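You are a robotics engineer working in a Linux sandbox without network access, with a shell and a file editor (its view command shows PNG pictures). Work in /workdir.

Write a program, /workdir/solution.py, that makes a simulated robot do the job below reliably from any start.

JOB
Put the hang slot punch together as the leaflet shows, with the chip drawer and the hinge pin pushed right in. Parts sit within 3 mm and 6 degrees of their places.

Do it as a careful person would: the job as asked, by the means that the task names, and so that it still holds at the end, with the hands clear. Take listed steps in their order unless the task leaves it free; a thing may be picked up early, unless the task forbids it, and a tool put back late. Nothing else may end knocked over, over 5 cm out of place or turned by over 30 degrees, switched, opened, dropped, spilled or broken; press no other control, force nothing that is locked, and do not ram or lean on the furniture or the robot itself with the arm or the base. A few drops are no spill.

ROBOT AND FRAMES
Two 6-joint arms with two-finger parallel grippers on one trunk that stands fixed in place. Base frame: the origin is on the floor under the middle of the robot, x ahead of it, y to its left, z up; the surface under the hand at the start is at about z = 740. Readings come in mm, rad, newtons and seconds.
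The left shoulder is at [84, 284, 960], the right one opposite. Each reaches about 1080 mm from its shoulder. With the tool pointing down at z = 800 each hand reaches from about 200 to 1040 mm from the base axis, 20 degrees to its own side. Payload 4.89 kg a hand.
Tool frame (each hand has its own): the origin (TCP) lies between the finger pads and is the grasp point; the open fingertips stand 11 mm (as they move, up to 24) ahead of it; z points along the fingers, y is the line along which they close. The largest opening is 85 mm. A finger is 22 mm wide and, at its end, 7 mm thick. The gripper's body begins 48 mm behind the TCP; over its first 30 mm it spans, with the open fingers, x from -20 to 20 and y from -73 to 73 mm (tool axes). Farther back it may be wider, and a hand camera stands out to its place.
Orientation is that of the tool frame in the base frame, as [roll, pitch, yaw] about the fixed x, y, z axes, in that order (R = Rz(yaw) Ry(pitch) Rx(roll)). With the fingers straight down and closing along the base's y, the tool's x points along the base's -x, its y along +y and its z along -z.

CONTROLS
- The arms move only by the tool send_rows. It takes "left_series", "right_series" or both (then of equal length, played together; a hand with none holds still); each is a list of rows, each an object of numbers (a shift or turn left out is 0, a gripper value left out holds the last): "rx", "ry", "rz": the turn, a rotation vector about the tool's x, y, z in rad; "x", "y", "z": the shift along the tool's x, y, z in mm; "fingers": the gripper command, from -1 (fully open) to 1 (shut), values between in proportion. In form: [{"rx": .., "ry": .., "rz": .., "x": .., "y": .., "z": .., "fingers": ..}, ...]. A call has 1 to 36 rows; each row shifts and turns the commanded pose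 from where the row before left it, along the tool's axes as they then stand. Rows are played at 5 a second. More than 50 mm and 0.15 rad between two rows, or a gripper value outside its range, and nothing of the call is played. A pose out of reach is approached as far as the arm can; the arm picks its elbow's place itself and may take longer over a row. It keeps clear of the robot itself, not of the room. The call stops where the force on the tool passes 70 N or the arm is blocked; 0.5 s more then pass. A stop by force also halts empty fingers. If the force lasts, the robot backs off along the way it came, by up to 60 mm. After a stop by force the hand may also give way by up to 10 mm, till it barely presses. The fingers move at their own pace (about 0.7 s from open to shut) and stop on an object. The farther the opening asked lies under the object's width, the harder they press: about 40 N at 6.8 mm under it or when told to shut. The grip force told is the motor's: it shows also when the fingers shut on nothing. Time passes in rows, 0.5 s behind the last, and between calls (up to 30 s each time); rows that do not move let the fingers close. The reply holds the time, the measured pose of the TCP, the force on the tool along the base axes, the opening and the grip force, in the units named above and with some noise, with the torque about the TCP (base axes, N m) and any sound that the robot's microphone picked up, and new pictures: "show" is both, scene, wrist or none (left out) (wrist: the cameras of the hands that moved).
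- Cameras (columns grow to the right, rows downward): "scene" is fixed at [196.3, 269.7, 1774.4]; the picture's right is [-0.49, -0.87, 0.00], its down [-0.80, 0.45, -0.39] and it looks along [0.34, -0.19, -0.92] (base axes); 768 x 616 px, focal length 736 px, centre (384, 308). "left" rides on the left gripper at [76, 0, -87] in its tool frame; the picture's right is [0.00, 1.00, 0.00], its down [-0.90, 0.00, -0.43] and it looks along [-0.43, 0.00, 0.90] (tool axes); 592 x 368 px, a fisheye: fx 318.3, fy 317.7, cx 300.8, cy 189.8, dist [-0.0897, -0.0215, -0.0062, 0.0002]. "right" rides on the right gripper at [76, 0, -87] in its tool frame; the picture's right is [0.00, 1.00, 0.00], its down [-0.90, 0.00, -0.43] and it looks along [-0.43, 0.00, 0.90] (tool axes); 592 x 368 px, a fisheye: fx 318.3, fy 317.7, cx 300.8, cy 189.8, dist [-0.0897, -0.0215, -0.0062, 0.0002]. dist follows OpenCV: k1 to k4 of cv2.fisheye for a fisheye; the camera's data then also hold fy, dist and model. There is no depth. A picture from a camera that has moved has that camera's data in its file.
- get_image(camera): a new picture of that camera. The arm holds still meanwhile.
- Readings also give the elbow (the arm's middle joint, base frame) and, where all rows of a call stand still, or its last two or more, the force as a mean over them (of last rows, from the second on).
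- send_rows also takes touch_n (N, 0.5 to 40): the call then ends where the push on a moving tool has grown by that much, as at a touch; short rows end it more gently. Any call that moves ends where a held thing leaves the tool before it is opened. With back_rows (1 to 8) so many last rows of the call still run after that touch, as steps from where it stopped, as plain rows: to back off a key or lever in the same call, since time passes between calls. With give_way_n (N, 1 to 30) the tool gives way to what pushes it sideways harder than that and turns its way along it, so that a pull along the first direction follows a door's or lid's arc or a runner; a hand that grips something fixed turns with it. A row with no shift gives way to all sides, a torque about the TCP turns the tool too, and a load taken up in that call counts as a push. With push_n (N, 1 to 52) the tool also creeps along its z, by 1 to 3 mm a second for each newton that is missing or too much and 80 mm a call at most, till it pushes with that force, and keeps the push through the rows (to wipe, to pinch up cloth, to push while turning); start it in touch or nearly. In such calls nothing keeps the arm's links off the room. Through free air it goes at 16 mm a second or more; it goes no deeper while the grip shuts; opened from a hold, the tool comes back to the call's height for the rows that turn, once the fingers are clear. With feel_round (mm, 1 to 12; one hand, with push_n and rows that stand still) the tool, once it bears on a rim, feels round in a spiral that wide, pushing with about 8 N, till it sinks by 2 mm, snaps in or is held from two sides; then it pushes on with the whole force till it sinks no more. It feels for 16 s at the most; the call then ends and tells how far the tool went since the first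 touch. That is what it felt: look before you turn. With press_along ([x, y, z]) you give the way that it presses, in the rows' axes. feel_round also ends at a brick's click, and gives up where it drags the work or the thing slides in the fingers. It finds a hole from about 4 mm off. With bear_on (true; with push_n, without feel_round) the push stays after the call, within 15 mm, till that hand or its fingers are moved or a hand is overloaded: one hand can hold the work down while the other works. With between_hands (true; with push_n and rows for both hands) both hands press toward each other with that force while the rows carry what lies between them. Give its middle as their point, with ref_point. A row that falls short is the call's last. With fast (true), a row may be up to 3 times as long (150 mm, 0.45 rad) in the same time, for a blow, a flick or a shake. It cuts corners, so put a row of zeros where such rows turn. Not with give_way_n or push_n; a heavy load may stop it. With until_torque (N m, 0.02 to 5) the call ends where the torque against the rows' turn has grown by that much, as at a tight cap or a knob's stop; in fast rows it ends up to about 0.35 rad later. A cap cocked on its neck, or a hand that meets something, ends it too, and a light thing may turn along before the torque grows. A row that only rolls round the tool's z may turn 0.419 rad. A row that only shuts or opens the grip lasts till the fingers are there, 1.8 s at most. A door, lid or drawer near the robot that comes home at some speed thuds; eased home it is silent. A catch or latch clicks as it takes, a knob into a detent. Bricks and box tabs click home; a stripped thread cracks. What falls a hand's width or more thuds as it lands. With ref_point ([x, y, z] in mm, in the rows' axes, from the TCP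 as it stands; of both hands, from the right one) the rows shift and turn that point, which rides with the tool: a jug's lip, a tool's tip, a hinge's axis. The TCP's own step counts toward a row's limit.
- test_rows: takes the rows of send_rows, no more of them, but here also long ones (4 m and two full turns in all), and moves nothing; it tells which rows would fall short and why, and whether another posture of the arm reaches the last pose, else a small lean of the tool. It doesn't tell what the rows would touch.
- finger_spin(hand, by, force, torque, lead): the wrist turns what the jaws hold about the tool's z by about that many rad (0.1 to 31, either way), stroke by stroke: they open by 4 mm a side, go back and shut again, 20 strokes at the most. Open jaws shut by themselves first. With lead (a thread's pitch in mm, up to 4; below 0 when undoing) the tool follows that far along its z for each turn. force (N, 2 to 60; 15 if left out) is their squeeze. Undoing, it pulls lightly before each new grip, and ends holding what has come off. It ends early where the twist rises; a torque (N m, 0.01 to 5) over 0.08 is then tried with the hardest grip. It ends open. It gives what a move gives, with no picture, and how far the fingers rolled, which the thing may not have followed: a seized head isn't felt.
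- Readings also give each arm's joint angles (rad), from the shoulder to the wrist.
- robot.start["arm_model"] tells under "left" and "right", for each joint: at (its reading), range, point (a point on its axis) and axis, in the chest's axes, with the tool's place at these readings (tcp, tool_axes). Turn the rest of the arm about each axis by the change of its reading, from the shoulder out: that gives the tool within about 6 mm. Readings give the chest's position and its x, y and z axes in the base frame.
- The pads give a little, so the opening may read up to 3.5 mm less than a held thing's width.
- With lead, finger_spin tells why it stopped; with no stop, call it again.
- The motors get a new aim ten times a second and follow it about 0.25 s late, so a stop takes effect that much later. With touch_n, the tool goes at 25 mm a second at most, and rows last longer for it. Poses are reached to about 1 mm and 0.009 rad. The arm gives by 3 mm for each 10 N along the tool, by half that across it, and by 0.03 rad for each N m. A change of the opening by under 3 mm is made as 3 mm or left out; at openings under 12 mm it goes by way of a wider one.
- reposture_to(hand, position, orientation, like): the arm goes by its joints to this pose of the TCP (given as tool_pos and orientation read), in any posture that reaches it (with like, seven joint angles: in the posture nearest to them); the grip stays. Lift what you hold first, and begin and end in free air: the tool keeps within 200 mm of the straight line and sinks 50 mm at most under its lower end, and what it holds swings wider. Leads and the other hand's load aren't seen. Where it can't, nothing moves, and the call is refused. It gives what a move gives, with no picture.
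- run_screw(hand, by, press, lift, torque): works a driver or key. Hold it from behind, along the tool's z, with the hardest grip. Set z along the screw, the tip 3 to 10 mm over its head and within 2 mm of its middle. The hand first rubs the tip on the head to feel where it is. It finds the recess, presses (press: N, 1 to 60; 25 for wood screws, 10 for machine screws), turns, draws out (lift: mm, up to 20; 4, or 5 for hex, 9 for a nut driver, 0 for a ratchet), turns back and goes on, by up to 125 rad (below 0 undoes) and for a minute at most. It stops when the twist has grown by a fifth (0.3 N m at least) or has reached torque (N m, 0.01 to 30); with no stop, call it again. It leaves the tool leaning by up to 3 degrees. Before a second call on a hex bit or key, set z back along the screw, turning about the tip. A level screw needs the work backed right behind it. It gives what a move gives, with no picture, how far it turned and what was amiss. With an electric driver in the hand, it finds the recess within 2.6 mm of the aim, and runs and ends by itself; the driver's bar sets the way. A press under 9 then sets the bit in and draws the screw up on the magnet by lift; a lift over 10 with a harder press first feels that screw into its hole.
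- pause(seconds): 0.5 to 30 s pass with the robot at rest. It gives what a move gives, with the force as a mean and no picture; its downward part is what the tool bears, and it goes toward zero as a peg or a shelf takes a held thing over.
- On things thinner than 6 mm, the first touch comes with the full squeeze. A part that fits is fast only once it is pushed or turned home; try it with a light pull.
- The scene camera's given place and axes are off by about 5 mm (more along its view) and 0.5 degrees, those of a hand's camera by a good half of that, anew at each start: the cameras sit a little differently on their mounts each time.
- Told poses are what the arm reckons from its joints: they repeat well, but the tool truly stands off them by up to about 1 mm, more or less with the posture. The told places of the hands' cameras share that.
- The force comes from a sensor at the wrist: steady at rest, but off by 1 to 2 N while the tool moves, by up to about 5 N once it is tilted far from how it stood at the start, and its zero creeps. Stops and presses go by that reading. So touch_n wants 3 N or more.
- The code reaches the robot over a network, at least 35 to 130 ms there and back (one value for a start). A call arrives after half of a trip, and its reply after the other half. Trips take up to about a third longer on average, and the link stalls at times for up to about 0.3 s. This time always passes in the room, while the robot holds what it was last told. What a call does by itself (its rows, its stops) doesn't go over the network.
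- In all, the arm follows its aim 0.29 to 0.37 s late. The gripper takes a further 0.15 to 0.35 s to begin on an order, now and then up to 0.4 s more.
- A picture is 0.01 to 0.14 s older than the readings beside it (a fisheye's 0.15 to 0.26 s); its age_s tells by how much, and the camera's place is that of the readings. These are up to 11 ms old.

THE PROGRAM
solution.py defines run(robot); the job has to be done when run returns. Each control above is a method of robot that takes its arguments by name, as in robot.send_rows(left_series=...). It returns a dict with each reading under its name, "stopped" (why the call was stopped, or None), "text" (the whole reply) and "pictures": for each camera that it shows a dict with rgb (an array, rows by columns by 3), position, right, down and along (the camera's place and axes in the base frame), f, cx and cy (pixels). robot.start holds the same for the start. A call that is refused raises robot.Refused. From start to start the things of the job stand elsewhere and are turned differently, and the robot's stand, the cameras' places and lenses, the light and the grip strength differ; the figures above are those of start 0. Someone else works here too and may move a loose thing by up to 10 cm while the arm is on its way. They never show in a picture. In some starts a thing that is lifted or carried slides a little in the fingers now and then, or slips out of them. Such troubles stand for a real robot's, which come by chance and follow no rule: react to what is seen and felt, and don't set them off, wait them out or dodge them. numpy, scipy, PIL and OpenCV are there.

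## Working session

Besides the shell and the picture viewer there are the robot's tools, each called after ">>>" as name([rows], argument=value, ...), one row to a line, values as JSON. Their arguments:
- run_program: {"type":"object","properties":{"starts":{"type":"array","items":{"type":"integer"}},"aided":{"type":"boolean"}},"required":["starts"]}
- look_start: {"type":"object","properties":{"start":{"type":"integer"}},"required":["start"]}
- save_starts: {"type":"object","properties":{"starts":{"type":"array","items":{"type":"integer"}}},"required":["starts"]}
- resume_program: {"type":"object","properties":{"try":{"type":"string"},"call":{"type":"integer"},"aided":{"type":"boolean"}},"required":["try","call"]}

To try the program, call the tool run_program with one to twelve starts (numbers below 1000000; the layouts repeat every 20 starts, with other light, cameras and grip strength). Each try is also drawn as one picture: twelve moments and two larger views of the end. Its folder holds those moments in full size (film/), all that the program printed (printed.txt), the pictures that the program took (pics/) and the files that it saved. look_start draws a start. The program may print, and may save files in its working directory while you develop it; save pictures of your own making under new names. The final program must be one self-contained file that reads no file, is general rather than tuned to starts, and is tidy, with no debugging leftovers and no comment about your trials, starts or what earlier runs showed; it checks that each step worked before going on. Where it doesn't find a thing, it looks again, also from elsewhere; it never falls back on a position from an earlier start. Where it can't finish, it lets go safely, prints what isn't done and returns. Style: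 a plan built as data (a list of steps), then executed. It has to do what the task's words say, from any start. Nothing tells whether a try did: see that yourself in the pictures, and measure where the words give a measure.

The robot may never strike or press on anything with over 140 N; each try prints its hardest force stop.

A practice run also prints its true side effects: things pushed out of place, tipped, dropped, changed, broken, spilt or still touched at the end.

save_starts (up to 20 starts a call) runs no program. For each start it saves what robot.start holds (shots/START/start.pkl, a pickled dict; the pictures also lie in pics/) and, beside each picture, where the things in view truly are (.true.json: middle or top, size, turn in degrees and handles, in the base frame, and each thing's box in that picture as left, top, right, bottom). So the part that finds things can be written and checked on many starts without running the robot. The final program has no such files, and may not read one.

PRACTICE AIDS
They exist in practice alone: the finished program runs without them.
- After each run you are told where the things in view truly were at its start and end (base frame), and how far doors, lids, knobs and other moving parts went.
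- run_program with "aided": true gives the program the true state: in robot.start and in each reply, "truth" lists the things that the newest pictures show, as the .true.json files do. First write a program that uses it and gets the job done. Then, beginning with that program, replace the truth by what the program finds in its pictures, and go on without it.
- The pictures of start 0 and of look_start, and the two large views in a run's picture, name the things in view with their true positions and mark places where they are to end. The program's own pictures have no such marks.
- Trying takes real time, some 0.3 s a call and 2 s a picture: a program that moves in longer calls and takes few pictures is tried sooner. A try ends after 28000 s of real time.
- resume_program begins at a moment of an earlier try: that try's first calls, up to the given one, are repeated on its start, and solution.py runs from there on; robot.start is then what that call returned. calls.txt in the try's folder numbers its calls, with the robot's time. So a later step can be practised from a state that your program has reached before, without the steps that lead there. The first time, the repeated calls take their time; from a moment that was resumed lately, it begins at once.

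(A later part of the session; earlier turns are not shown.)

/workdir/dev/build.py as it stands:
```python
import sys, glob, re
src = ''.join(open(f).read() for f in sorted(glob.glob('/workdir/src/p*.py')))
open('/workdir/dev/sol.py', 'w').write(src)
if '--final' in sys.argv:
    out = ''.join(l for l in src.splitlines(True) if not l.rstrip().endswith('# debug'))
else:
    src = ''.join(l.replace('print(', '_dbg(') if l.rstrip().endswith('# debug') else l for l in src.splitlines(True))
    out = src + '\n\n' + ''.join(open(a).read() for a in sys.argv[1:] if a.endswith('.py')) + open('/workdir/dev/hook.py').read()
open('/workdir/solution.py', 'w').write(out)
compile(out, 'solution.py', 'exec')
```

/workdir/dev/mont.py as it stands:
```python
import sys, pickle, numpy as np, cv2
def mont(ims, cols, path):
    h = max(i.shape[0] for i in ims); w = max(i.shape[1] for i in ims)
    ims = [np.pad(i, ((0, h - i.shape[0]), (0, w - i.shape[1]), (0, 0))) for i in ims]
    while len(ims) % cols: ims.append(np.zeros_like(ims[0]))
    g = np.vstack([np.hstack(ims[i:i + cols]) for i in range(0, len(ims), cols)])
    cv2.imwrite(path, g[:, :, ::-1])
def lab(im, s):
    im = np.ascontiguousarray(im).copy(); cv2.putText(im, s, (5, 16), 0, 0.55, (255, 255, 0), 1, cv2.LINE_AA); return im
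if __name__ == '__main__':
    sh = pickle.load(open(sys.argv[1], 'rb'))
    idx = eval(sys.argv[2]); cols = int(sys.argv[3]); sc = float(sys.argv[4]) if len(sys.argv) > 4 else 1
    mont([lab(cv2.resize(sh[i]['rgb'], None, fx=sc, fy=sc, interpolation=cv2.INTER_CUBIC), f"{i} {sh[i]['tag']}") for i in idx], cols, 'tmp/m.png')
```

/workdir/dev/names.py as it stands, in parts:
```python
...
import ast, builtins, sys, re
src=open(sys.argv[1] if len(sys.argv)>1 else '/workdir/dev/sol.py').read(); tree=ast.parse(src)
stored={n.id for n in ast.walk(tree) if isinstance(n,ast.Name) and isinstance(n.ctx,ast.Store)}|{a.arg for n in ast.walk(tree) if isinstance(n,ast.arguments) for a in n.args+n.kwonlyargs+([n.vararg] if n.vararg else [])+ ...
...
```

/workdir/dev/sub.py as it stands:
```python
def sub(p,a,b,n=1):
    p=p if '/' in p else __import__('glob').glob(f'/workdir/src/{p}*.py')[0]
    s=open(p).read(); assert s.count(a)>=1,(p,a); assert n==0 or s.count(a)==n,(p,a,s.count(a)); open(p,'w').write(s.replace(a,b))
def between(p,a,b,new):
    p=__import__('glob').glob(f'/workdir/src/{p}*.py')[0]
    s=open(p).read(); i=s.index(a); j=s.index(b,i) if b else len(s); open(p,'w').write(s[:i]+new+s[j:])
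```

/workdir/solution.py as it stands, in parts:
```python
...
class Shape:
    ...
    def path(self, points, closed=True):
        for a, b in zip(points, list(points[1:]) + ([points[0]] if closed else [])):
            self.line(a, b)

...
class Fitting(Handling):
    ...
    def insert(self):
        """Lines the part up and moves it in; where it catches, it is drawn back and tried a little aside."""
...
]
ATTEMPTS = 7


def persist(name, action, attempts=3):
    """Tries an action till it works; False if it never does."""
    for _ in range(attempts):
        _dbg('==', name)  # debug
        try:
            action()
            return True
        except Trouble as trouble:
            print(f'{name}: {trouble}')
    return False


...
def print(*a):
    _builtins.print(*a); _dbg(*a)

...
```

```bash
cd /workdir; grep -h "side \[" runs/027_*/debug.txt | paste - - | cut -c1-140 | awk '{print}' | head -70
```

```text
[92]    side [-1.    -0.001 -0.006] 179	[92]    side [-1.     0.004  0.002] 20
[118]    side [-0.001 -0.003 -1.   ] 256	[118]    side [0.047 0.    0.999] 206
[251]    side [ 0.052 -0.001  0.999] 209	[251]    side [-0.    -0.002 -1.   ] 248
[279]    side [-1.     0.     0.007] 198	[279]    side [-0.999  0.001  0.047] 114
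[305]    side [0.001 0.007 1.   ] 237	[305]    side [-0.048 -0.001 -0.999] 182
[322]    side [-0.063  0.013  0.998] -57	[322]    side [-0.078 -0.01  -0.997] -73
[334]    side [ 0.004 -0.002  1.   ] 198	[334]    side [-0.041  0.001 -0.999] 153
[89]    side [-0.001 -0.002  1.   ] 231	[89]    side [-0.047  0.004 -0.999] 181
[116]    side [ 0.    -0.005 -1.   ] 259	[116]    side [0.046 0.006 0.999] 208
[162]    side [ 0.051 -0.003  0.999] 220	[162]    side [-0.002  0.    -1.   ] 262
[260]    side [-0.002  0.    -1.   ] 254	[260]    side [0.049 0.001 0.999] 206
[287]    side [-1.    -0.002  0.004] 153	[287]    side [-0.999  0.001  0.041] 99
[314]    side [ 0.002 -0.003  1.   ] 220	[314]    side [-0.048  0.002 -0.999] 173
[91]    side [-1.     0.003  0.004] 176	[91]    side [-1.    -0.002  0.024] 72
[118]    side [-0.003  0.004 -1.   ] 258	[118]    side [ 0.046 -0.001  0.999] 202
[226]    side [-0.005 -0.002 -1.   ] 248	[226]    side [0.043 0.001 0.999] 195
[252]    side [-0.003 -0.004 -1.   ] 251	[252]    side [0.044 0.002 0.999] 197
[282]    side [-1.    -0.002  0.003] 211	[282]    side [-0.999  0.002  0.041] 121
[307]    side [ 0.004 -0.126  0.992] 195	[307]    side [-0.047  0.126 -0.991] 171
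[332]    side [ 0.002 -0.131  0.991] 217	[332]    side [-0.047  0.132 -0.99 ] 163
[357]    side [0.497 0.022 0.868] 67	[357]    side [ 0.461 -0.007 -0.888] 67
[363]    side [-0.001  0.003 -1.   ] 255	[363]    side [ 0.05  -0.005  0.999] 207
[389]    side [-0.004 -0.001  1.   ] 220	[389]    side [-0.052  0.001 -0.999] 184
[92]    side [ 0.999 -0.04   0.002] 36	[92]    side [ 1.     0.027 -0.004] 30
[98]    side [-1.     0.    -0.006] 93	[98]    side [-0.998  0.002  0.059] 56
[132]    side [-0.032 -0.135  0.99 ] 28	[132]    side [-0.095  0.134 -0.986] 23
[139]    side [ 0.993  0.007 -0.122] 34	[139]    side [ 0.992 -0.008  0.123] 13
[145]    side [ 0.545 -0.002  0.839] 75	[145]    side [ 0.538  0.002 -0.843] 13
[151]    side [0.169 0.127 0.977] 3	[151]    side [ 0.172 -0.154 -0.973] -21
[158]    side [-0.996 -0.002  0.092] 21	[158]    side [-0.996  0.004 -0.085] 25
[165]    side [-0.009 -1.     0.   ] -42	[165]    side [-0.009  1.    -0.002] -62
[172]    side [0.965 0.056 0.256] -25	[172]    side [ 0.951 -0.068 -0.303] -19
[203]    side [-1.    -0.006 -0.023] 153	[203]    side [-0.997  0.002  0.072] 66
[231]    side [0.052 0.007 0.999] 202	[231]    side [ 0.001 -0.008 -1.   ] 254
[344]    side [-0.001  0.    -1.   ] 201	[344]    side [0.063 0.001 0.998] 147
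[370]    side [0.061 0.003 0.998] 180	[370]    side [ 0.007  0.004 -1.   ] 201
[395]    side [ 0.047 -0.005  0.999] 53	[395]    side [ 0.001  0.01  -1.   ] 69
[401]    side [ 0.497 -0.024  0.867] 84	[401]    side [ 0.46   0.015 -0.888] 80
[433]    side [0.057 0.    0.998] 189	[433]    side [ 0.004  0.007 -1.   ] 212
[461]    side [-0.005 -0.007  1.   ] 228	[461]    side [-0.044  0.006 -0.999] 191
[90]    side [ 0.008 -0.002  1.   ] 180	[90]    side [-0.038  0.005 -0.999] 129
[115]    side [-0.321  0.003  0.947] 161	[115]    side [-0.365 -0.001 -0.931] 128
[271]    side [ 0.041 -0.001  0.999] 163	[271]    side [-0.002  0.007 -1.   ] 177
[298]    side [ 0.035 -0.006  0.999] 153	[298]    side [-0.001  0.003 -1.   ] 148
[326]    side [-1.     0.002  0.003] 143	[326]    side [-1.     0.006  0.024] 6
[91]    side [-0.006  0.003 -1.   ] 178	[91]    side [ 0.041 -0.005  0.999] 144
[218]    side [0.04  0.004 0.999] 134	[218]    side [-0.008 -0.003 -1.   ] 145
[246]    side [-0.005  0.003  1.   ] 169	[246]    side [-0.052  0.    -0.999] 142
[94]    side [-0.004 -0.004  1.   ] 217	[94]    side [-0.045  0.001 -0.999] 162
[126]    side [-1.     0.002 -0.006] 169	[126]    side [-1.     0.     0.011] 9
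[258]    side [-0.451 -0.009  0.893] 67	[258]    side [-0.483  0.001 -0.875] 44
[264]    side [-0.06  -0.041  0.997] -54	[264]    side [-0.042  0.035 -0.999] -69
[297]    side [-0.468 -0.012  0.884] 103	[297]    side [-0.481  0.008 -0.877] 18
[303]    side [-0.074  0.114  0.991] 3	[303]    side [-0.084 -0.142 -0.986] -39
[310]    side [-0.012 -0.031  0.999] 85	[310]    side [-0.03   0.018 -0.999] 51
[317]    side [-0.997  0.051  0.051] 38	[317]    side [-0.999 -0.011  0.044] 16
[323]    side [ 0.999 -0.042  0.006] 9	[323]    side [ 0.999  0.032 -0.007] 5
[330]    side [0.994 0.006 0.111] -3	[330]    side [ 0.994 -0.003 -0.111] -8
[362]    side [-0.008 -1.     0.012] 58	[362]    side [-0.01   1.    -0.011] -15
[381]    side [-0.076  0.01   0.997] 90	[381]    side [-0.082 -0.016 -0.996] 81
[393]    side [-0.982 -0.147 -0.115] 57	[393]    side [-0.976  0.141  0.165] 38
[399]    side [0.057 0.013 0.998] 96	[399]    side [ 0.03  -0.012 -0.999] 98
[406]    side [0.054 0.001 0.999] 83	[406]    side [ 0.042 -0.015 -0.999] 81
[412]    side [ 0.04  -0.01  -0.999] 72	[412]    side [ 0.059 -0.001  0.998] 71
[433]    side [ 0.051 -0.002  0.999] 202	[433]    side [ 0.008  0.001 -1.   ] 218
[460]    side [-1.    -0.005  0.006] 155	[460]    side [-0.999  0.001  0.032] 75
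[486]    side [ 0.004 -0.005  1.   ] 210	[486]    side [-0.041  0.001 -0.999] 166
[511]    side [0.116 0.163 0.98 ] 199	[511]    side [ 0.065 -0.162 -0.985] 135
[536]    side [0.123 0.176 0.977] 203	[536]    side [ 0.073 -0.182 -0.981] 163
[547]    side [0.101 0.031 0.994] 85	[547]    side [ 0.083 -0.006 -0.997] 63
```

```bash
cd /workdir; export OMP_NUM_THREADS=1 OPENBLAS_NUM_THREADS=1; cat > tmp/e4.py <<'EOF'
import sys; sys.path.insert(0, '/workdir/dev')
from sub import *
sub('p9', '''ATTEMPTS = 7
''', '''ATTEMPTS = 7
SETBACKS = (Trouble, IndexError, ValueError)    # the last two come of a search that has nothing to choose from
''')
sub('p9', '''        except Trouble as trouble:
            print(f'{name}: {trouble}')''', '''        except SETBACKS as trouble:
            print(f'{name}: {trouble}')''')
sub('p9', '''        except Trouble as trouble:
            print(f'{fitting.part.name}: {trouble}')''', '''        except SETBACKS as trouble:
            print(f'{fitting.part.name}: {trouble}')''')
EOF
python3 tmp/e4.py; python3 dev/build.py --final; python3 dev/names.py; wc solution.py; grep -n -i "debug\|trial\|start [0-9]\|truth\|open(\|pickle\|run 0\|earlier run" solution.py; grep -n "print(" solution.py; grep -n "#" solution.py | grep -v "# ----" | cut -c1-150
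```

```text
undefined set()
attrs never set {'stride_tricks', 'normal', 'send_rows', 'uniform', 'test_rows', 'default_rng', 'sliding_window_view', 'equations', 'Refused', 'get_image'}
unused set() attrs unread set()
long lines []
  2145  12891 104153 solution.py
2087:            print(f'{name}: {trouble}')
2121:            print(f'{fitting.part.name}: {trouble}')
2145:    print('Not done: ' + ', '.join(not_done) if not_done else 'The punch is put together.')
333:FINGER_PROFILE = (      # how far up from the tip, how thick there, and half as wide
505:ROUGH, FINE = (9, 7, 5, 4, 3, 2, 2), (4, 3, 2, 2)     # how far (px) each round of a fit looks for an edge
506:FEWEST = 40                                             # edge samples; seeing fewer counts against a fit
700:LINK_RADII = (85, 85, 75, 62)       # round the elbow and the three wrist joints
701:LEAST_REACH = 165.0                 # of the wrist, from the axis that the arm stands on
914:    stances: tuple                  # the ways it may lie, the best one to be picked up from first
916:    tint: tuple = (0, 0)            # red and blue over green, against the mat; None for bare wire
917:    sparkle: float = 0.0            # the least that it sparkles in a close view, if it is bare metal
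918:    twins: tuple = (LEVEL,)         # moves that bring it onto itself
919:    slack: tuple = (20, 20, 20, 0.3, 0.3, 0.3)      # how freely a fit may move it where it lies (base axes)
920:    slip: tuple = (4, 0.7, 4, 0.01, 0.15, 0.01)     # and in the fingers (tool axes); None if they hide it
921:    clarity: float = 1.0            # how much of its outline shows against the mat, compared with a plain part's
1016:    pick: np.ndarray            # the tool's pose in the world
1017:    in_hand: np.ndarray         # the part's pose in the tool frame
1026:TRAVEL_HEIGHT = 84.0    # above the mat: clear of the finished punch
1171:CELL = 2.0              # of the maps in which parts stand out from mat and table
1173:WIRE_SPARKLE = 0.03     # bare wire sparkles at least this much
1174:SURE_FIT = 0.5          # a close look that scores this much has found the part
1175:IN_PLACE = 0.45         # and this much for a part in the body, which hides much of it
1177:SWEEPS = (              # wide views of each half of the table: x and y on the mat, the hand's yaw and lean
1526:HOVER = 42.0            # how far short of a part the open fingers wait
1527:PUSH = 34.0             # how far a part is pushed that cannot be gripped where it lies
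1528:STEEPEST = 58           # the most that a hand leans from straight down
1733:CAUGHT, FIRM_PUSH = 5.0, 26.0       # N
1740:    way = None          # in the body's frame: the direction in which the part goes in,
1741:    camera_side = None  # the side from which the hand's own camera sees that best,
1742:    lean = 0            # and how far the hand leans back from the body
1749:        self.drawn_back = False     # it has caught and been drawn back, which may have disturbed the parts under it
2049:    start: float                # the part is lined up this far before its seat
2050:    enough: float               # it is safely in once it is this near its seat
2051:    focus: tuple                # where it goes in
2052:    nudges: tuple               # where it is tried, one place after the other
2053:    touch: float = 7.0          # the force (N) that tells that it has caught on its way in
2054:    lead: tuple = (0, 0, 0)     # the point of the part that goes in first, in the part's frame
2077:SETBACKS = (Trouble, IndexError, ValueError)    # the last two come of a search that has nothing to choose from
```

>>> run_program(starts=[224,225,226,227,228,229,230,231,232,233,234,235])

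```text
start 224: the program ran to its end; ended at 653 s after 355 calls; force stops 0; side effects: none; picture: runs/028_start224/film.png
truly, at the start (base frame, mm): chip drawer middle [336.0, -278.0, 754.0], turned -168.0 degrees; die plate middle [394.0, 154.0, 756.0], turned -90.0 degrees; guide block middle [508.0, 154.0, 757.0], turned -90.0 degrees; return spring middle [434.0, -12.0, 754.0], turned -171.0 degrees; return spring middle [365.0, 85.0, 754.0], turned 9.0 degrees; punch head middle [375.0, 280.0, 754.0], turned 124.0 degrees; slot punch lever middle [313.0, -168.0, 753.0], turned 6.0 degrees; hinge pin middle [553.0, -338.0, 751.0], turned 178.0 degrees; slot punch body middle [524.0, -16.0, 781.0], turned -90.0 degrees; punch leaflet middle [776.0, -82.0, 873.0], turned -92.0 degrees; grey work mat middle [482.0, -16.0, 755.0], turned -90.0 degrees
truly, at the end (base frame, mm): chip drawer middle [509.0, -26.0, 756.0], turned -90.0 degrees; die plate middle [519.0, -14.0, 768.0], turned -90.0 degrees; guide block middle [523.0, -14.0, 775.0], turned -90.0 degrees; punch head middle [528.0, -14.0, 791.0], turned -90.0 degrees; slot punch lever middle [528.0, -14.0, 808.0], turned -90.0 degrees; hinge pin middle [574.0, -21.0, 806.0], turned -90.0 degrees
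The punch is put together.

start 225: the program ran to its end; ended at 707 s after 395 calls; force stops 0; side effects: none; picture: runs/028_start225/film.png
truly, at the start (base frame, mm): chip drawer middle [496.0, -114.0, 754.0], turned -116.0 degrees; die plate middle [494.0, 254.0, 756.0], turned -90.0 degrees; guide block middle [608.0, 254.0, 757.0], turned -90.0 degrees; return spring middle [418.0, 107.0, 754.0], turned -39.0 degrees; return spring middle [683.0, 382.0, 754.0], turned -68.0 degrees; punch head middle [589.0, 492.0, 753.0], turned -66.0 degrees; slot punch lever middle [634.0, -120.0, 761.0], turned 179.0 degrees; hinge pin middle [585.0, -268.0, 751.0], turned 126.0 degrees; slot punch body middle [624.0, 84.0, 781.0], turned -90.0 degrees; grey work mat middle [582.0, 84.0, 755.0], turned -90.0 degrees; punch leaflet middle [901.0, 105.0, 873.0], turned -86.0 degrees
truly, at the end (base frame, mm): chip drawer middle [606.0, 72.0, 756.0], turned -90.0 degrees; die plate middle [616.0, 85.0, 768.0], turned -90.0 degrees; guide block middle [620.0, 85.0, 775.0], turned -90.0 degrees; punch head middle [625.0, 85.0, 791.0], turned -90.0 degrees; slot punch lever middle [625.0, 84.0, 808.0], turned -90.0 degrees; hinge pin middle [671.0, 77.0, 806.0], turned -90.0 degrees
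The punch is put together.

start 226: the program ran to its end; ended at 932 s after 515 calls; force stops 0; side effects: none; picture: runs/028_start226/film.png
truly, at the start (base frame, mm): chip drawer middle [422.0, -22.0, 754.0], turned 96.0 degrees; die plate middle [394.0, 254.0, 756.0], turned -90.0 degrees; guide block middle [508.0, 254.0, 757.0], turned -90.0 degrees; return spring middle [465.0, 256.0, 754.0], turned 8.0 degrees; return spring middle [614.0, 143.0, 754.0], turned -45.0 degrees; punch head middle [309.0, 191.0, 754.0], turned -179.0 degrees; slot punch lever middle [384.0, -332.0, 751.0], turned -76.0 degrees; hinge pin middle [339.0, -111.0, 749.0], turned 176.0 degrees; slot punch body middle [524.0, 84.0, 781.0], turned -90.0 degrees; grey work mat middle [482.0, 84.0, 755.0], turned -90.0 degrees; punch leaflet middle [787.0, 26.0, 873.0], turned -85.0 degrees
truly, at the end (base frame, mm): chip drawer middle [505.0, 79.0, 756.0], turned -91.0 degrees; die plate middle [516.0, 92.0, 768.0], turned -91.0 degrees; guide block middle [520.0, 92.0, 775.0], turned -91.0 degrees; return spring middle [529.0, 108.0, 788.0], turned -49.0 degrees; punch head middle [525.0, 92.0, 791.0], turned -91.0 degrees; slot punch lever middle [525.0, 92.0, 808.0], turned -91.0 degrees; hinge pin middle [571.0, 83.0, 806.0], turned -91.0 degrees
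die plate: the left arm was stopped: stopped in row 1 (left hand): the held thing left the tool; the commanded pose is now the measured one
guide block: the left arm was stopped: stopped in row 6 (left hand): the held thing left the tool; the commanded pose is now the measured one
guide block: the guide block has slipped out of the fingers
return spring: the left arm was stopped: stopped in row 10 (left hand): the held thing left the tool; the commanded pose is now the measured one
The punch is put together.

start 227: the program ran to its end; ended at 651 s after 353 calls; force stops 0; side effects: none; picture: runs/028_start227/film.png
truly, at the start (base frame, mm): chip drawer middle [532.0, -275.0, 754.0], turned -60.0 degrees; die plate middle [444.0, 204.0, 756.0], turned -90.0 degrees; guide block middle [558.0, 204.0, 757.0], turned -90.0 degrees; return spring middle [671.0, 118.0, 754.0], turned 32.0 degrees; return spring middle [533.0, 323.0, 754.0], turned -61.0 degrees; punch head middle [356.0, 35.0, 752.0], turned 105.0 degrees; slot punch lever middle [444.0, -125.0, 753.0], turned 147.0 degrees; hinge pin middle [473.0, -364.0, 749.0], turned -89.0 degrees; punch leaflet middle [858.0, 119.0, 873.0], turned -98.0 degrees; slot punch body middle [574.0, 34.0, 781.0], turned -90.0 degrees; grey work mat middle [532.0, 34.0, 755.0], turned -90.0 degrees
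truly, at the end (base frame, mm): chip drawer middle [555.0, 27.0, 756.0], turned -90.0 degrees; die plate middle [565.0, 39.0, 768.0], turned -90.0 degrees; guide block middle [569.0, 39.0, 775.0], turned -90.0 degrees; return spring middle [579.0, 56.0, 788.0], turned -65.0 degrees; punch head middle [574.0, 39.0, 791.0], turned -90.0 degrees; slot punch lever middle [574.0, 39.0, 808.0], turned -90.0 degrees; hinge pin middle [620.0, 32.0, 806.0], turned -90.0 degrees
The punch is put together.

start 228: the program ran to its end; ended at 674 s after 363 calls; force stops 0; side effects: none; picture: runs/028_start228/film.png
truly, at the start (base frame, mm): chip drawer middle [394.0, -137.0, 754.0], turned -144.0 degrees; die plate middle [344.0, 154.0, 756.0], turned -90.0 degrees; guide block middle [458.0, 154.0, 757.0], turned -90.0 degrees; return spring middle [264.0, 157.0, 754.0], turned 43.0 degrees; return spring middle [372.0, 3.0, 754.0], turned 100.0 degrees; punch head middle [581.0, 83.0, 754.0], turned -131.0 degrees; slot punch lever middle [563.0, -149.0, 753.0], turned -171.0 degrees; hinge pin middle [391.0, -284.0, 751.0], turned 137.0 degrees; slot punch body middle [474.0, -16.0, 781.0], turned -90.0 degrees; punch leaflet middle [759.0, 1.0, 873.0], turned -95.0 degrees; grey work mat middle [432.0, -16.0, 755.0], turned -90.0 degrees
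truly, at the end (base frame, mm): chip drawer middle [456.0, -25.0, 756.0], turned -90.0 degrees; die plate middle [466.0, -13.0, 768.0], turned -90.0 degrees; guide block middle [470.0, -13.0, 775.0], turned -90.0 degrees; return spring middle [478.0, 4.0, 788.0], turned 19.0 degrees; punch head middle [475.0, -13.0, 791.0], turned -90.0 degrees; slot punch lever middle [475.0, -14.0, 808.0], turned -90.0 degrees; hinge pin middle [521.0, -20.0, 806.0], turned -90.0 degrees
The punch is put together.

start 229: the program ran to its end; ended at 675 s after 362 calls; force stops 0; side effects: none; picture: runs/028_start229/film.png
truly, at the start (base frame, mm): chip drawer middle [332.0, -86.0, 754.0], turned 69.0 degrees; die plate middle [344.0, 204.0, 756.0], turned -90.0 degrees; guide block middle [458.0, 204.0, 757.0], turned -90.0 degrees; return spring middle [381.0, 368.0, 754.0], turned -164.0 degrees; return spring middle [304.0, 292.0, 754.0], turned -117.0 degrees; punch head middle [461.0, 418.0, 754.0], turned -92.0 degrees; slot punch lever middle [457.0, -250.0, 753.0], turned -75.0 degrees; hinge pin middle [289.0, -330.0, 751.0], turned 43.0 degrees; punch leaflet middle [759.0, 18.0, 873.0], turned -96.0 degrees; slot punch body middle [474.0, 34.0, 781.0], turned -90.0 degrees; grey work mat middle [432.0, 34.0, 755.0], turned -90.0 degrees
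truly, at the end (base frame, mm): chip drawer middle [455.0, 24.0, 756.0], turned -91.0 degrees; die plate middle [466.0, 36.0, 768.0], turned -91.0 degrees; guide block middle [470.0, 36.0, 775.0], turned -91.0 degrees; punch head middle [475.0, 36.0, 791.0], turned -91.0 degrees; slot punch lever middle [475.0, 36.0, 808.0], turned -91.0 degrees; hinge pin middle [521.0, 28.0, 806.0], turned -91.0 degrees
The punch is put together.

start 230: the program ran to its end; ended at 1031 s after 560 calls; force stops 0; side effects: none; picture: runs/028_start230/film.png
truly, at the start (base frame, mm): chip drawer middle [405.0, -147.0, 754.0], turned -140.0 degrees; die plate middle [444.0, 254.0, 756.0], turned -90.0 degrees; guide block middle [558.0, 254.0, 757.0], turned -90.0 degrees; return spring middle [541.0, 428.0, 754.0], turned 106.0 degrees; return spring middle [576.0, 186.0, 754.0], turned 128.0 degrees; punch head middle [450.0, 387.0, 765.0], turned -79.0 degrees; slot punch lever middle [442.0, -338.0, 750.0], turned 1.0 degrees; hinge pin middle [602.0, -200.0, 751.0], turned -116.0 degrees; slot punch body middle [574.0, 84.0, 781.0], turned -90.0 degrees; grey work mat middle [532.0, 84.0, 755.0], turned -90.0 degrees; punch leaflet middle [867.0, 19.0, 873.0], turned -103.0 degrees
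truly, at the end (base frame, mm): chip drawer middle [556.0, 78.0, 756.0], turned -91.0 degrees; die plate middle [567.0, 91.0, 768.0], turned -91.0 degrees; guide block middle [571.0, 90.0, 775.0], turned -91.0 degrees; return spring middle [581.0, 107.0, 788.0], turned 113.0 degrees; punch head middle [576.0, 90.0, 791.0], turned -91.0 degrees; slot punch lever middle [576.0, 91.0, 808.0], turned -91.0 degrees; hinge pin middle [621.0, 82.0, 806.0], turned -91.0 degrees
chip drawer: the right arm was stopped: stopped in row 15 (right hand): the held thing left the tool; the commanded pose is now the measured one
chip drawer: the fingers missed the chip drawer
die plate: the left arm was stopped: stopped in row 6 (left hand): the held thing left the tool; the commanded pose is now the measured one
return spring: the left arm was stopped: stopped in row 8 (left hand): the held thing left the tool; the commanded pose is now the measured one
punch head: the left arm was stopped: stopped in row 11 (left hand): the held thing left the tool; the commanded pose is now the measured one
The punch is put together.

start 231: the program ran to its end; ended at 932 s after 500 calls; force stops 0; side effects: none; picture: runs/028_start231/film.png
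truly, at the start (base frame, mm): chip drawer middle [411.0, -112.0, 754.0], turned 4.0 degrees; die plate middle [444.0, 154.0, 756.0], turned -90.0 degrees; guide block middle [558.0, 154.0, 757.0], turned -90.0 degrees; return spring middle [441.0, 55.0, 754.0], turned 132.0 degrees; return spring middle [532.0, 397.0, 745.0], turned 0.0 degrees; punch head middle [604.0, 280.0, 754.0], turned -104.0 degrees; slot punch lever middle [652.0, 119.0, 753.0], turned 36.0 degrees; hinge pin middle [468.0, -176.0, 751.0], turned 30.0 degrees; slot punch body middle [574.0, -16.0, 781.0], turned -90.0 degrees; grey work mat middle [532.0, -16.0, 755.0], turned -90.0 degrees; punch leaflet middle [832.0, -39.0, 873.0], turned -91.0 degrees
truly, at the end (base frame, mm): chip drawer middle [557.0, -3.0, 756.0], turned -91.0 degrees; die plate middle [567.0, 9.0, 768.0], turned -91.0 degrees; guide block middle [571.0, 9.0, 775.0], turned -91.0 degrees; return spring middle [579.0, 27.0, 788.0], turned 112.0 degrees; punch head middle [576.0, 9.0, 791.0], turned -91.0 degrees; slot punch lever middle [576.0, 8.0, 808.0], turned -90.0 degrees; hinge pin middle [622.0, 2.0, 806.0], turned -91.0 degrees
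chip drawer: the chip drawer has moved
chip drawer: the chip drawer does not sit in its place
The punch is put together.

start 232: the program ran to its end; ended at 657 s after 370 calls; force stops 0; side effects: none; picture: runs/028_start232/film.png
truly, at the start (base frame, mm): chip drawer middle [344.0, -182.0, 754.0], turned -97.0 degrees; die plate middle [394.0, 254.0, 756.0], turned -90.0 degrees; guide block middle [508.0, 254.0, 757.0], turned -90.0 degrees; return spring middle [419.0, 162.0, 754.0], turned 27.0 degrees; return spring middle [375.0, 383.0, 754.0], turned -71.0 degrees; punch head middle [545.0, 411.0, 754.0], turned -47.0 degrees; slot punch lever middle [495.0, -184.0, 753.0], turned 75.0 degrees; hinge pin middle [500.0, -281.0, 751.0], turned -179.0 degrees; punch leaflet middle [800.0, 169.0, 873.0], turned -94.0 degrees; slot punch body middle [524.0, 84.0, 781.0], turned -90.0 degrees; grey work mat middle [482.0, 84.0, 755.0], turned -90.0 degrees
truly, at the end (base frame, mm): chip drawer middle [506.0, 77.0, 756.0], turned -90.0 degrees; die plate middle [516.0, 89.0, 768.0], turned -90.0 degrees; guide block middle [521.0, 89.0, 775.0], turned -90.0 degrees; return spring middle [529.0, 106.0, 788.0], turned -69.0 degrees; punch head middle [525.0, 89.0, 791.0], turned -90.0 degrees; slot punch lever middle [525.0, 90.0, 808.0], turned -90.0 degrees; hinge pin middle [571.0, 82.0, 806.0], turned -90.0 degrees
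The punch is put together.

start 233: the program ran to its end; ended at 696 s after 365 calls; force stops 0; side effects: none; picture: runs/028_start233/film.png
truly, at the start (base frame, mm): chip drawer middle [584.0, -304.0, 754.0], turned -6.0 degrees; die plate middle [444.0, 154.0, 756.0], turned -90.0 degrees; guide block middle [558.0, 154.0, 757.0], turned -90.0 degrees; return spring middle [650.0, 261.0, 754.0], turned -63.0 degrees; return spring middle [447.0, 213.0, 754.0], turned -101.0 degrees; punch head middle [544.0, 342.0, 754.0], turned -123.0 degrees; slot punch lever middle [412.0, -64.0, 753.0], turned 83.0 degrees; hinge pin middle [426.0, -421.0, 749.0], turned 169.0 degrees; punch leaflet middle [823.0, -100.0, 873.0], turned -90.0 degrees; slot punch body middle [574.0, -16.0, 781.0], turned -90.0 degrees; grey work mat middle [532.0, -16.0, 755.0], turned -90.0 degrees
truly, at the end (base frame, mm): chip drawer middle [556.0, -23.0, 756.0], turned -88.0 degrees; die plate middle [566.0, -10.0, 768.0], turned -88.0 degrees; guide block middle [570.0, -10.0, 775.0], turned -88.0 degrees; return spring middle [579.0, 7.0, 788.0], turned -124.0 degrees; punch head middle [575.0, -10.0, 791.0], turned -88.0 degrees; slot punch lever middle [575.0, -9.0, 808.0], turned -88.0 degrees; hinge pin middle [621.0, -15.0, 806.0], turned -88.0 degrees
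The punch is put together.

start 234: the program ran to its end; ended at 754 s after 434 calls; force stops 0; side effects: none; picture: runs/028_start234/film.png
truly, at the start (base frame, mm): chip drawer middle [227.0, -139.0, 754.0], turned 142.0 degrees; die plate middle [294.0, 154.0, 756.0], turned -90.0 degrees; guide block middle [408.0, 154.0, 757.0], turned -90.0 degrees; return spring middle [385.0, 76.0, 754.0], turned 53.0 degrees; return spring middle [415.0, 336.0, 754.0], turned 66.0 degrees; punch head middle [479.0, 277.0, 754.0], turned -28.0 degrees; slot punch lever middle [506.0, -210.0, 753.0], turned 124.0 degrees; hinge pin middle [376.0, -232.0, 751.0], turned -16.0 degrees; punch leaflet middle [709.0, -87.0, 873.0], turned -84.0 degrees; slot punch body middle [424.0, -16.0, 781.0], turned -90.0 degrees; grey work mat middle [382.0, -16.0, 755.0], turned -90.0 degrees
truly, at the end (base frame, mm): chip drawer middle [405.0, -24.0, 756.0], turned -90.0 degrees; die plate middle [416.0, -12.0, 768.0], turned -90.0 degrees; guide block middle [419.0, -12.0, 775.0], turned -90.0 degrees; return spring middle [429.0, 4.0, 788.0], turned 68.0 degrees; punch head middle [424.0, -12.0, 791.0], turned -90.0 degrees; slot punch lever middle [424.0, -12.0, 808.0], turned -90.0 degrees; hinge pin middle [470.0, -19.0, 806.0], turned -90.0 degrees; slot punch body middle [425.0, -12.0, 781.0], turned -90.0 degrees; punch leaflet middle [709.0, -87.0, 873.0], turned -84.0 degrees
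slot punch lever: the right arm was stopped: stopped in row 4 (right hand): the held thing left the tool; the commanded pose is now the measured one
slot punch lever: the right arm was stopped: stopped in row 5 (right hand): the held thing left the tool; the commanded pose is now the measured one
The punch is put together.

start 235: the program ran to its end; ended at 898 s after 457 calls; force stops 0; side effects: none; picture: runs/028_start235/film.png
truly, at the start (base frame, mm): chip drawer middle [309.0, -214.0, 754.0], turned -119.0 degrees; die plate middle [394.0, 204.0, 756.0], turned -90.0 degrees; guide block middle [508.0, 204.0, 757.0], turned -90.0 degrees; return spring middle [492.0, 328.0, 754.0], turned 47.0 degrees; return spring middle [446.0, 379.0, 754.0], turned 119.0 degrees; punch head middle [391.0, 76.0, 754.0], turned 9.0 degrees; slot punch lever middle [387.0, -332.0, 753.0], turned 94.0 degrees; hinge pin middle [497.0, -258.0, 751.0], turned 168.0 degrees; slot punch body middle [524.0, 34.0, 781.0], turned -90.0 degrees; grey work mat middle [482.0, 34.0, 755.0], turned -90.0 degrees; punch leaflet middle [812.0, -1.0, 873.0], turned -84.0 degrees
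truly, at the end (base frame, mm): chip drawer middle [504.0, 30.0, 756.0], turned -91.0 degrees; die plate middle [515.0, 42.0, 768.0], turned 89.0 degrees; guide block middle [519.0, 42.0, 775.0], turned -91.0 degrees; return spring middle [528.0, 59.0, 788.0], turned 35.0 degrees; punch head middle [524.0, 42.0, 791.0], turned -91.0 degrees; slot punch lever middle [524.0, 42.0, 808.0], turned -91.0 degrees; hinge pin middle [569.0, 34.0, 806.0], turned -91.0 degrees
die plate: the left arm was stopped: stopped in row 8 (left hand): the held thing left the tool; the commanded pose is now the measured one
die plate: the left arm was stopped: stopped in row 21 (left hand): the held thing left the tool; the commanded pose is now the measured one
The punch is put together.
```

```bash
cd /workdir; ls runs/028_start235 | head; ls runs/028_start235/pics | wc -l; ls runs/028_start235/pics | grep png | tr '\n' ' '; grep -n "left the tool" runs/028_start235/calls.txt | cut -c1-200; sed -n 1,3p runs/028_start235/calls.txt | cut -c1-200; grep -n "get_image" runs/028_start235/calls.txt | cut -c1-60 | sed -n 20,70p | tr '\n' ';'
```

```text
calls.txt
film
film.png
pics
printed.txt
solution.py
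198
000_left.png 000_right.png 000_scene.png 003_scene.png 006_left.png 010_left.png 013_left.png 017_left.png 021_left.png 026_right.png 029_right.png 033_right.png 037_right.png 040_right.png 044_right.png 047_right.png 051_right.png 056_left.png 060_left.png 063_left.png 066_left.png 072_right.png 076_right.png 080_right.png 097_right.png 101_right.png 105_right.png 120_right.png 121_left.png 124_right.png 125_left.png 153_right.png 154_left.png 160_left.png 163_left.png 167_left.png 181_left.png 184_left.png 188_left.png 191_left.png 199_left.png 217_left.png 220_left.png 223_left.png 241_right.png 244_right.png 247_right.png 251_right.png 254_right.png 268_right.png 269_left.png 276_right.png 277_left.png 283_left.png 286_left.png 289_left.png 301_left.png 302_right.png 309_left.png 310_right.png 315_left.png 318_left.png 321_left.png 333_left.png 334_right.png 342_left.png 343_right.png 347_left.png 351_left.png 354_left.png 365_left.png 366_right.png 375_left.png 376_right.png 380_left.png 383_left.png 386_left.png 398_left.png 399_right.png 406_left.png 407_right.png 412_right.png 415_right.png 419_right.png 430_right.png 431_left.png 440_right.png 441_left.png 445_right.png 448_right.png 451_right.png 464_right.png 465_left.png 469_right.png 470_left.png 496_right.png 497_left.png 502_right.png 503_left.png 1 2.5 s send_rows
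2 4.9 s send_rows
3 5.0 s get_image
63:63 120.2 s get_image;67:67 126.1 s get_image;81:81 154.6 s get_image;84:84 159.6 s get_image;87:87 169.1 s get_image;99:99 199.5 s get_image;100:100 199.7 s get_image;103:103 202.5 s get_image;104:104 202.7 s get_image;128:128 261.8 s get_image;129:129 262.0 s get_image;134:134 269.9 s get_image;137:137 275.1 s get_image;140:140 280.5 s get_image;153:153 303.0 s get_image;156:156 307.9 s get_image;159:159 315.2 s get_image;162:162 320.1 s get_image;169:169 339.8 s get_image;185:185 369.9 s get_image;188:188 374.9 s get_image;191:191 383.8 s get_image;207:207 414.4 s get_image;210:210 419.3 s get_image;213:213 427.1 s get_image;216:216 432.2 s get_image;219:219 440.4 s get_image;232:232 468.4 s get_image;233:233 468.6 s get_image;240:240 481.6 s get_image;241:241 481.8 s get_image;246:246 491.0 s get_image;249:249 496.2 s get_image;252:252 501.6 s get_image;263:263 522.6 s get_image;264:264 522.8 s get_image;271:271 535.9 s get_image;272:272 536.1 s get_image;276:276 545.2 s get_image;279:279 550.3 s get_image;282:282 555.3 s get_image;293:293 576.5 s get_image;294:294 576.6 s get_image;302:302 589.3 s get_image;303:303 589.5 s get_image;307:307 598.2 s get_image;310:310 603.3 s get_image;313:313 608.5 s get_image;324:324 628.8 s get_image;325:325 629.0 s get_image;333:333 641.7 s get_image;
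```

View /workdir/runs/028_start235/film.png

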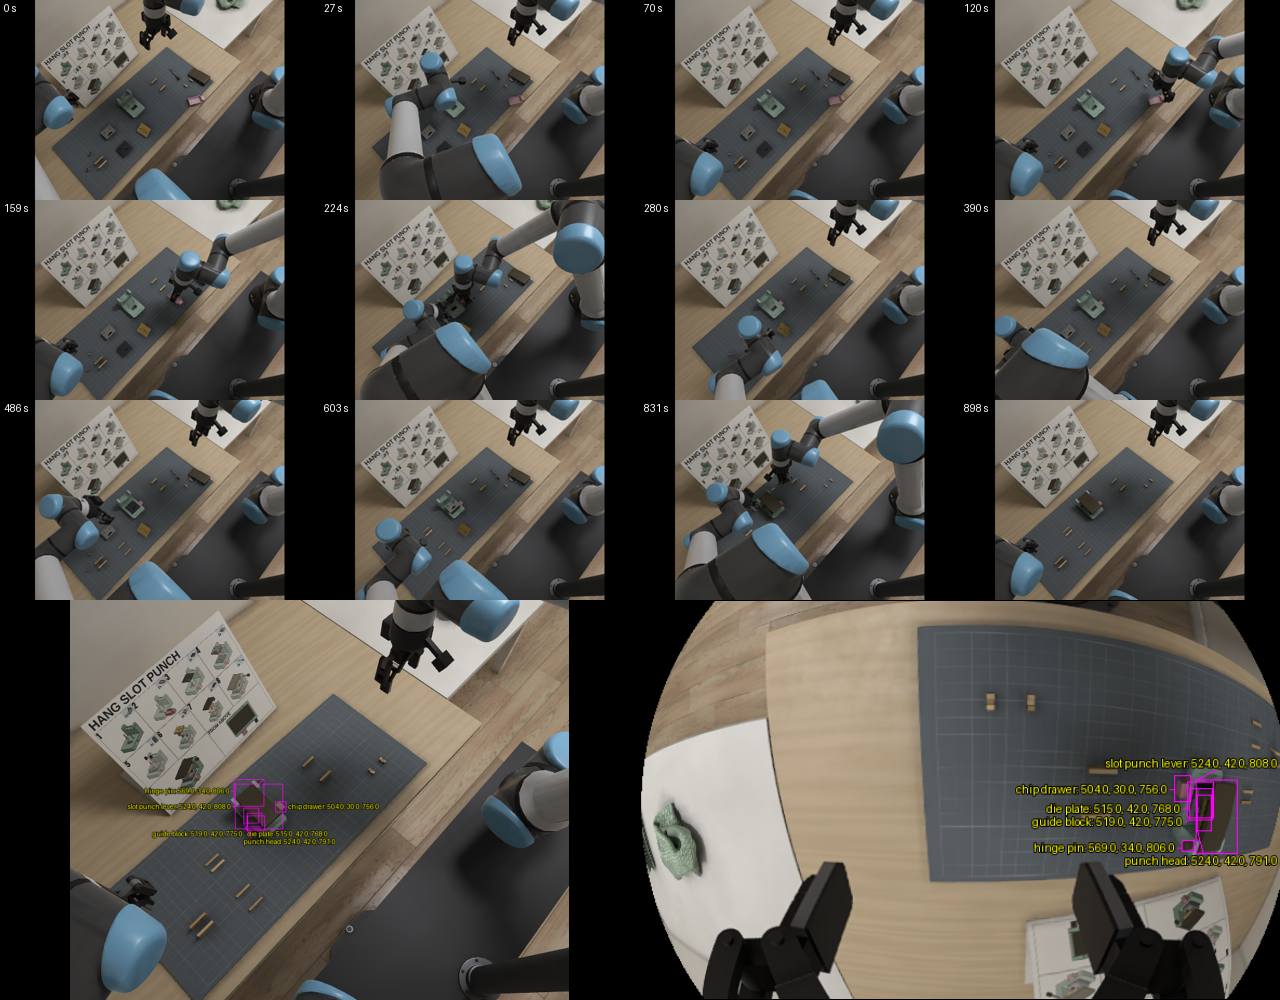

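```bash
cd /workdir; cat > tmp/die_m.py <<'EOF'
import sys, cv2, numpy as np; sys.path.insert(0, '/workdir/dev')
from mont import mont, lab
ims = []
for n in sys.argv[2:]:
    im = cv2.imread(f'/workdir/runs/{sys.argv[1]}/pics/{n}.png')[:, :, ::-1]
    im = im[60:330, 160:450]
    im = (255 * (cv2.resize(im, None, fx=1.7, fy=1.7, interpolation=cv2.INTER_CUBIC) / 255.) ** 0.6).astype(np.uint8)
    ims.append(lab(np.ascontiguousarray(im), n))
mont(ims, 4, '/workdir/tmp/m.png')
EOF
python3 tmp/die_m.py 028_start235 160_left 163_left 167_left 188_left 191_left 199_left 217_left 220_left 247_right 251_right 254_right 276_right
```

```text
(no output)
```

View /workdir/tmp/m.png

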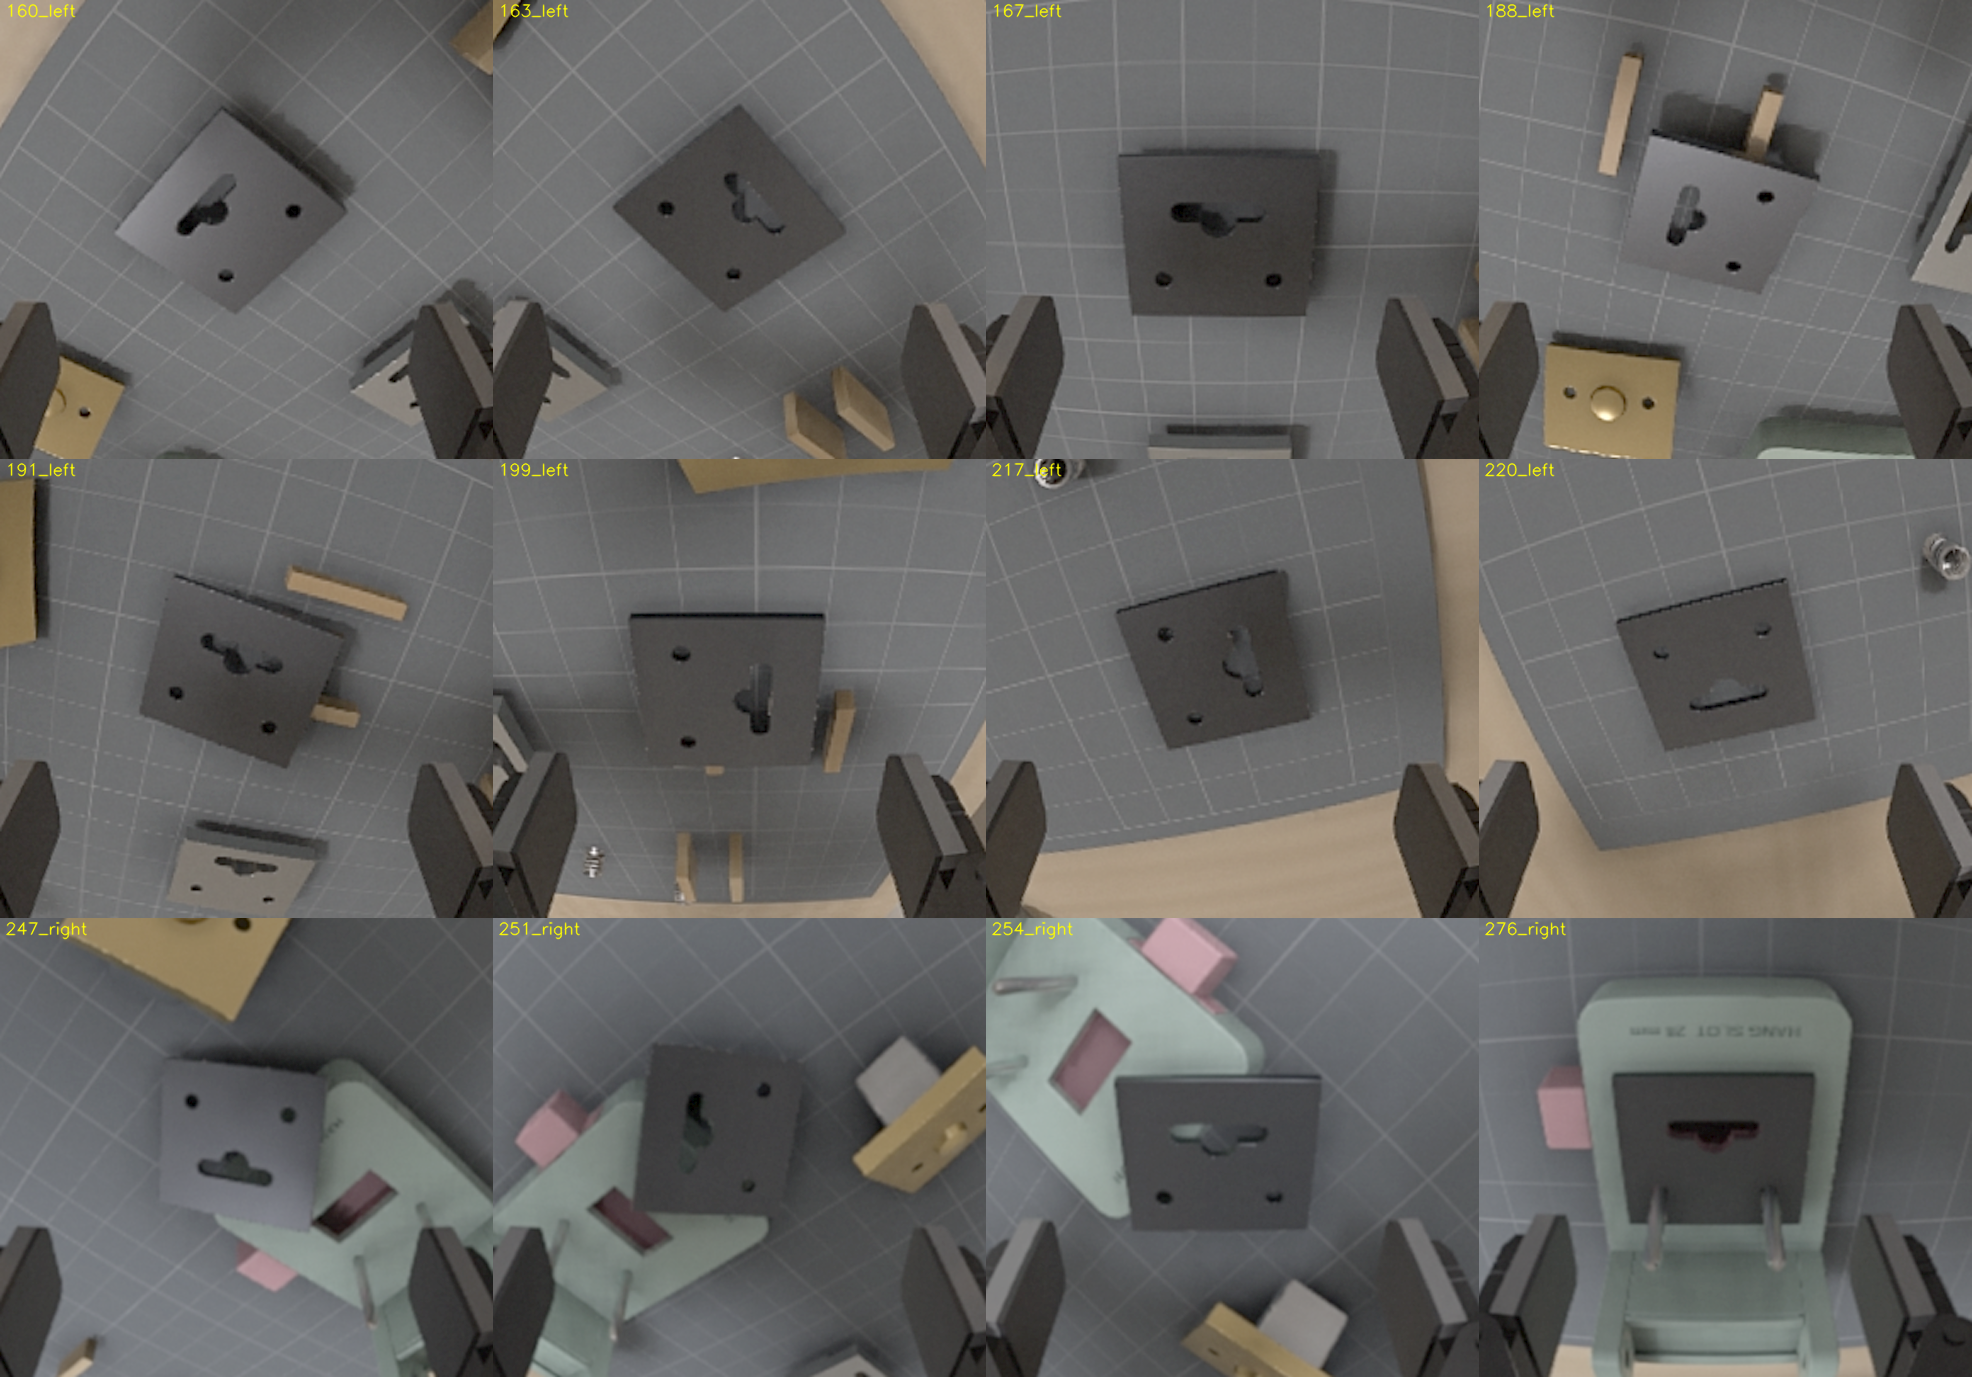

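```bash
cd /workdir; cat > tmp/die_z.py <<'EOF'
import sys, cv2, numpy as np; sys.path.insert(0, '/workdir/dev')
from mont import mont, lab
ims = []
for run, n, cx, cy in (('235', '167_left', 297, 197), ('235', '199_left', 298, 195), ('235', '223_left', 297, 197), ('235', '254_right', 297, 198), ('235', '276_right', 297, 196), ('235', '277_left', 300, 190), ('235', '268_right', 300, 240), ('235', '269_left', 300, 150)):
    im = cv2.imread(f'/workdir/runs/028_start{run}/pics/{n}.png')[:, :, ::-1]
    im = im[cy - 60:cy + 60, cx - 70:cx + 70].astype(np.float32)
    im = cv2.resize(im, None, fx=3.5, fy=3.5, interpolation=cv2.INTER_CUBIC)
    lo, hi = np.percentile(im, (0.5, 75))
    im = (255 * np.clip((im - lo) / (1.3 * (hi - lo)), 0, 1) ** 0.8).astype(np.uint8)
    ims.append(lab(np.ascontiguousarray(im), n))
mont(ims, 4, '/workdir/tmp/m.png')
EOF
python3 tmp/die_z.py; cat runs/028_start235/printed.txt | cut -c1-200
```

```text
die plate: the left arm was stopped: stopped in row 8 (left hand): the held thing left the tool; the commanded pose is now the measured one
die plate: the left arm was stopped: stopped in row 21 (left hand): the held thing left the tool; the commanded pose is now the measured one
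The punch is put together.
```

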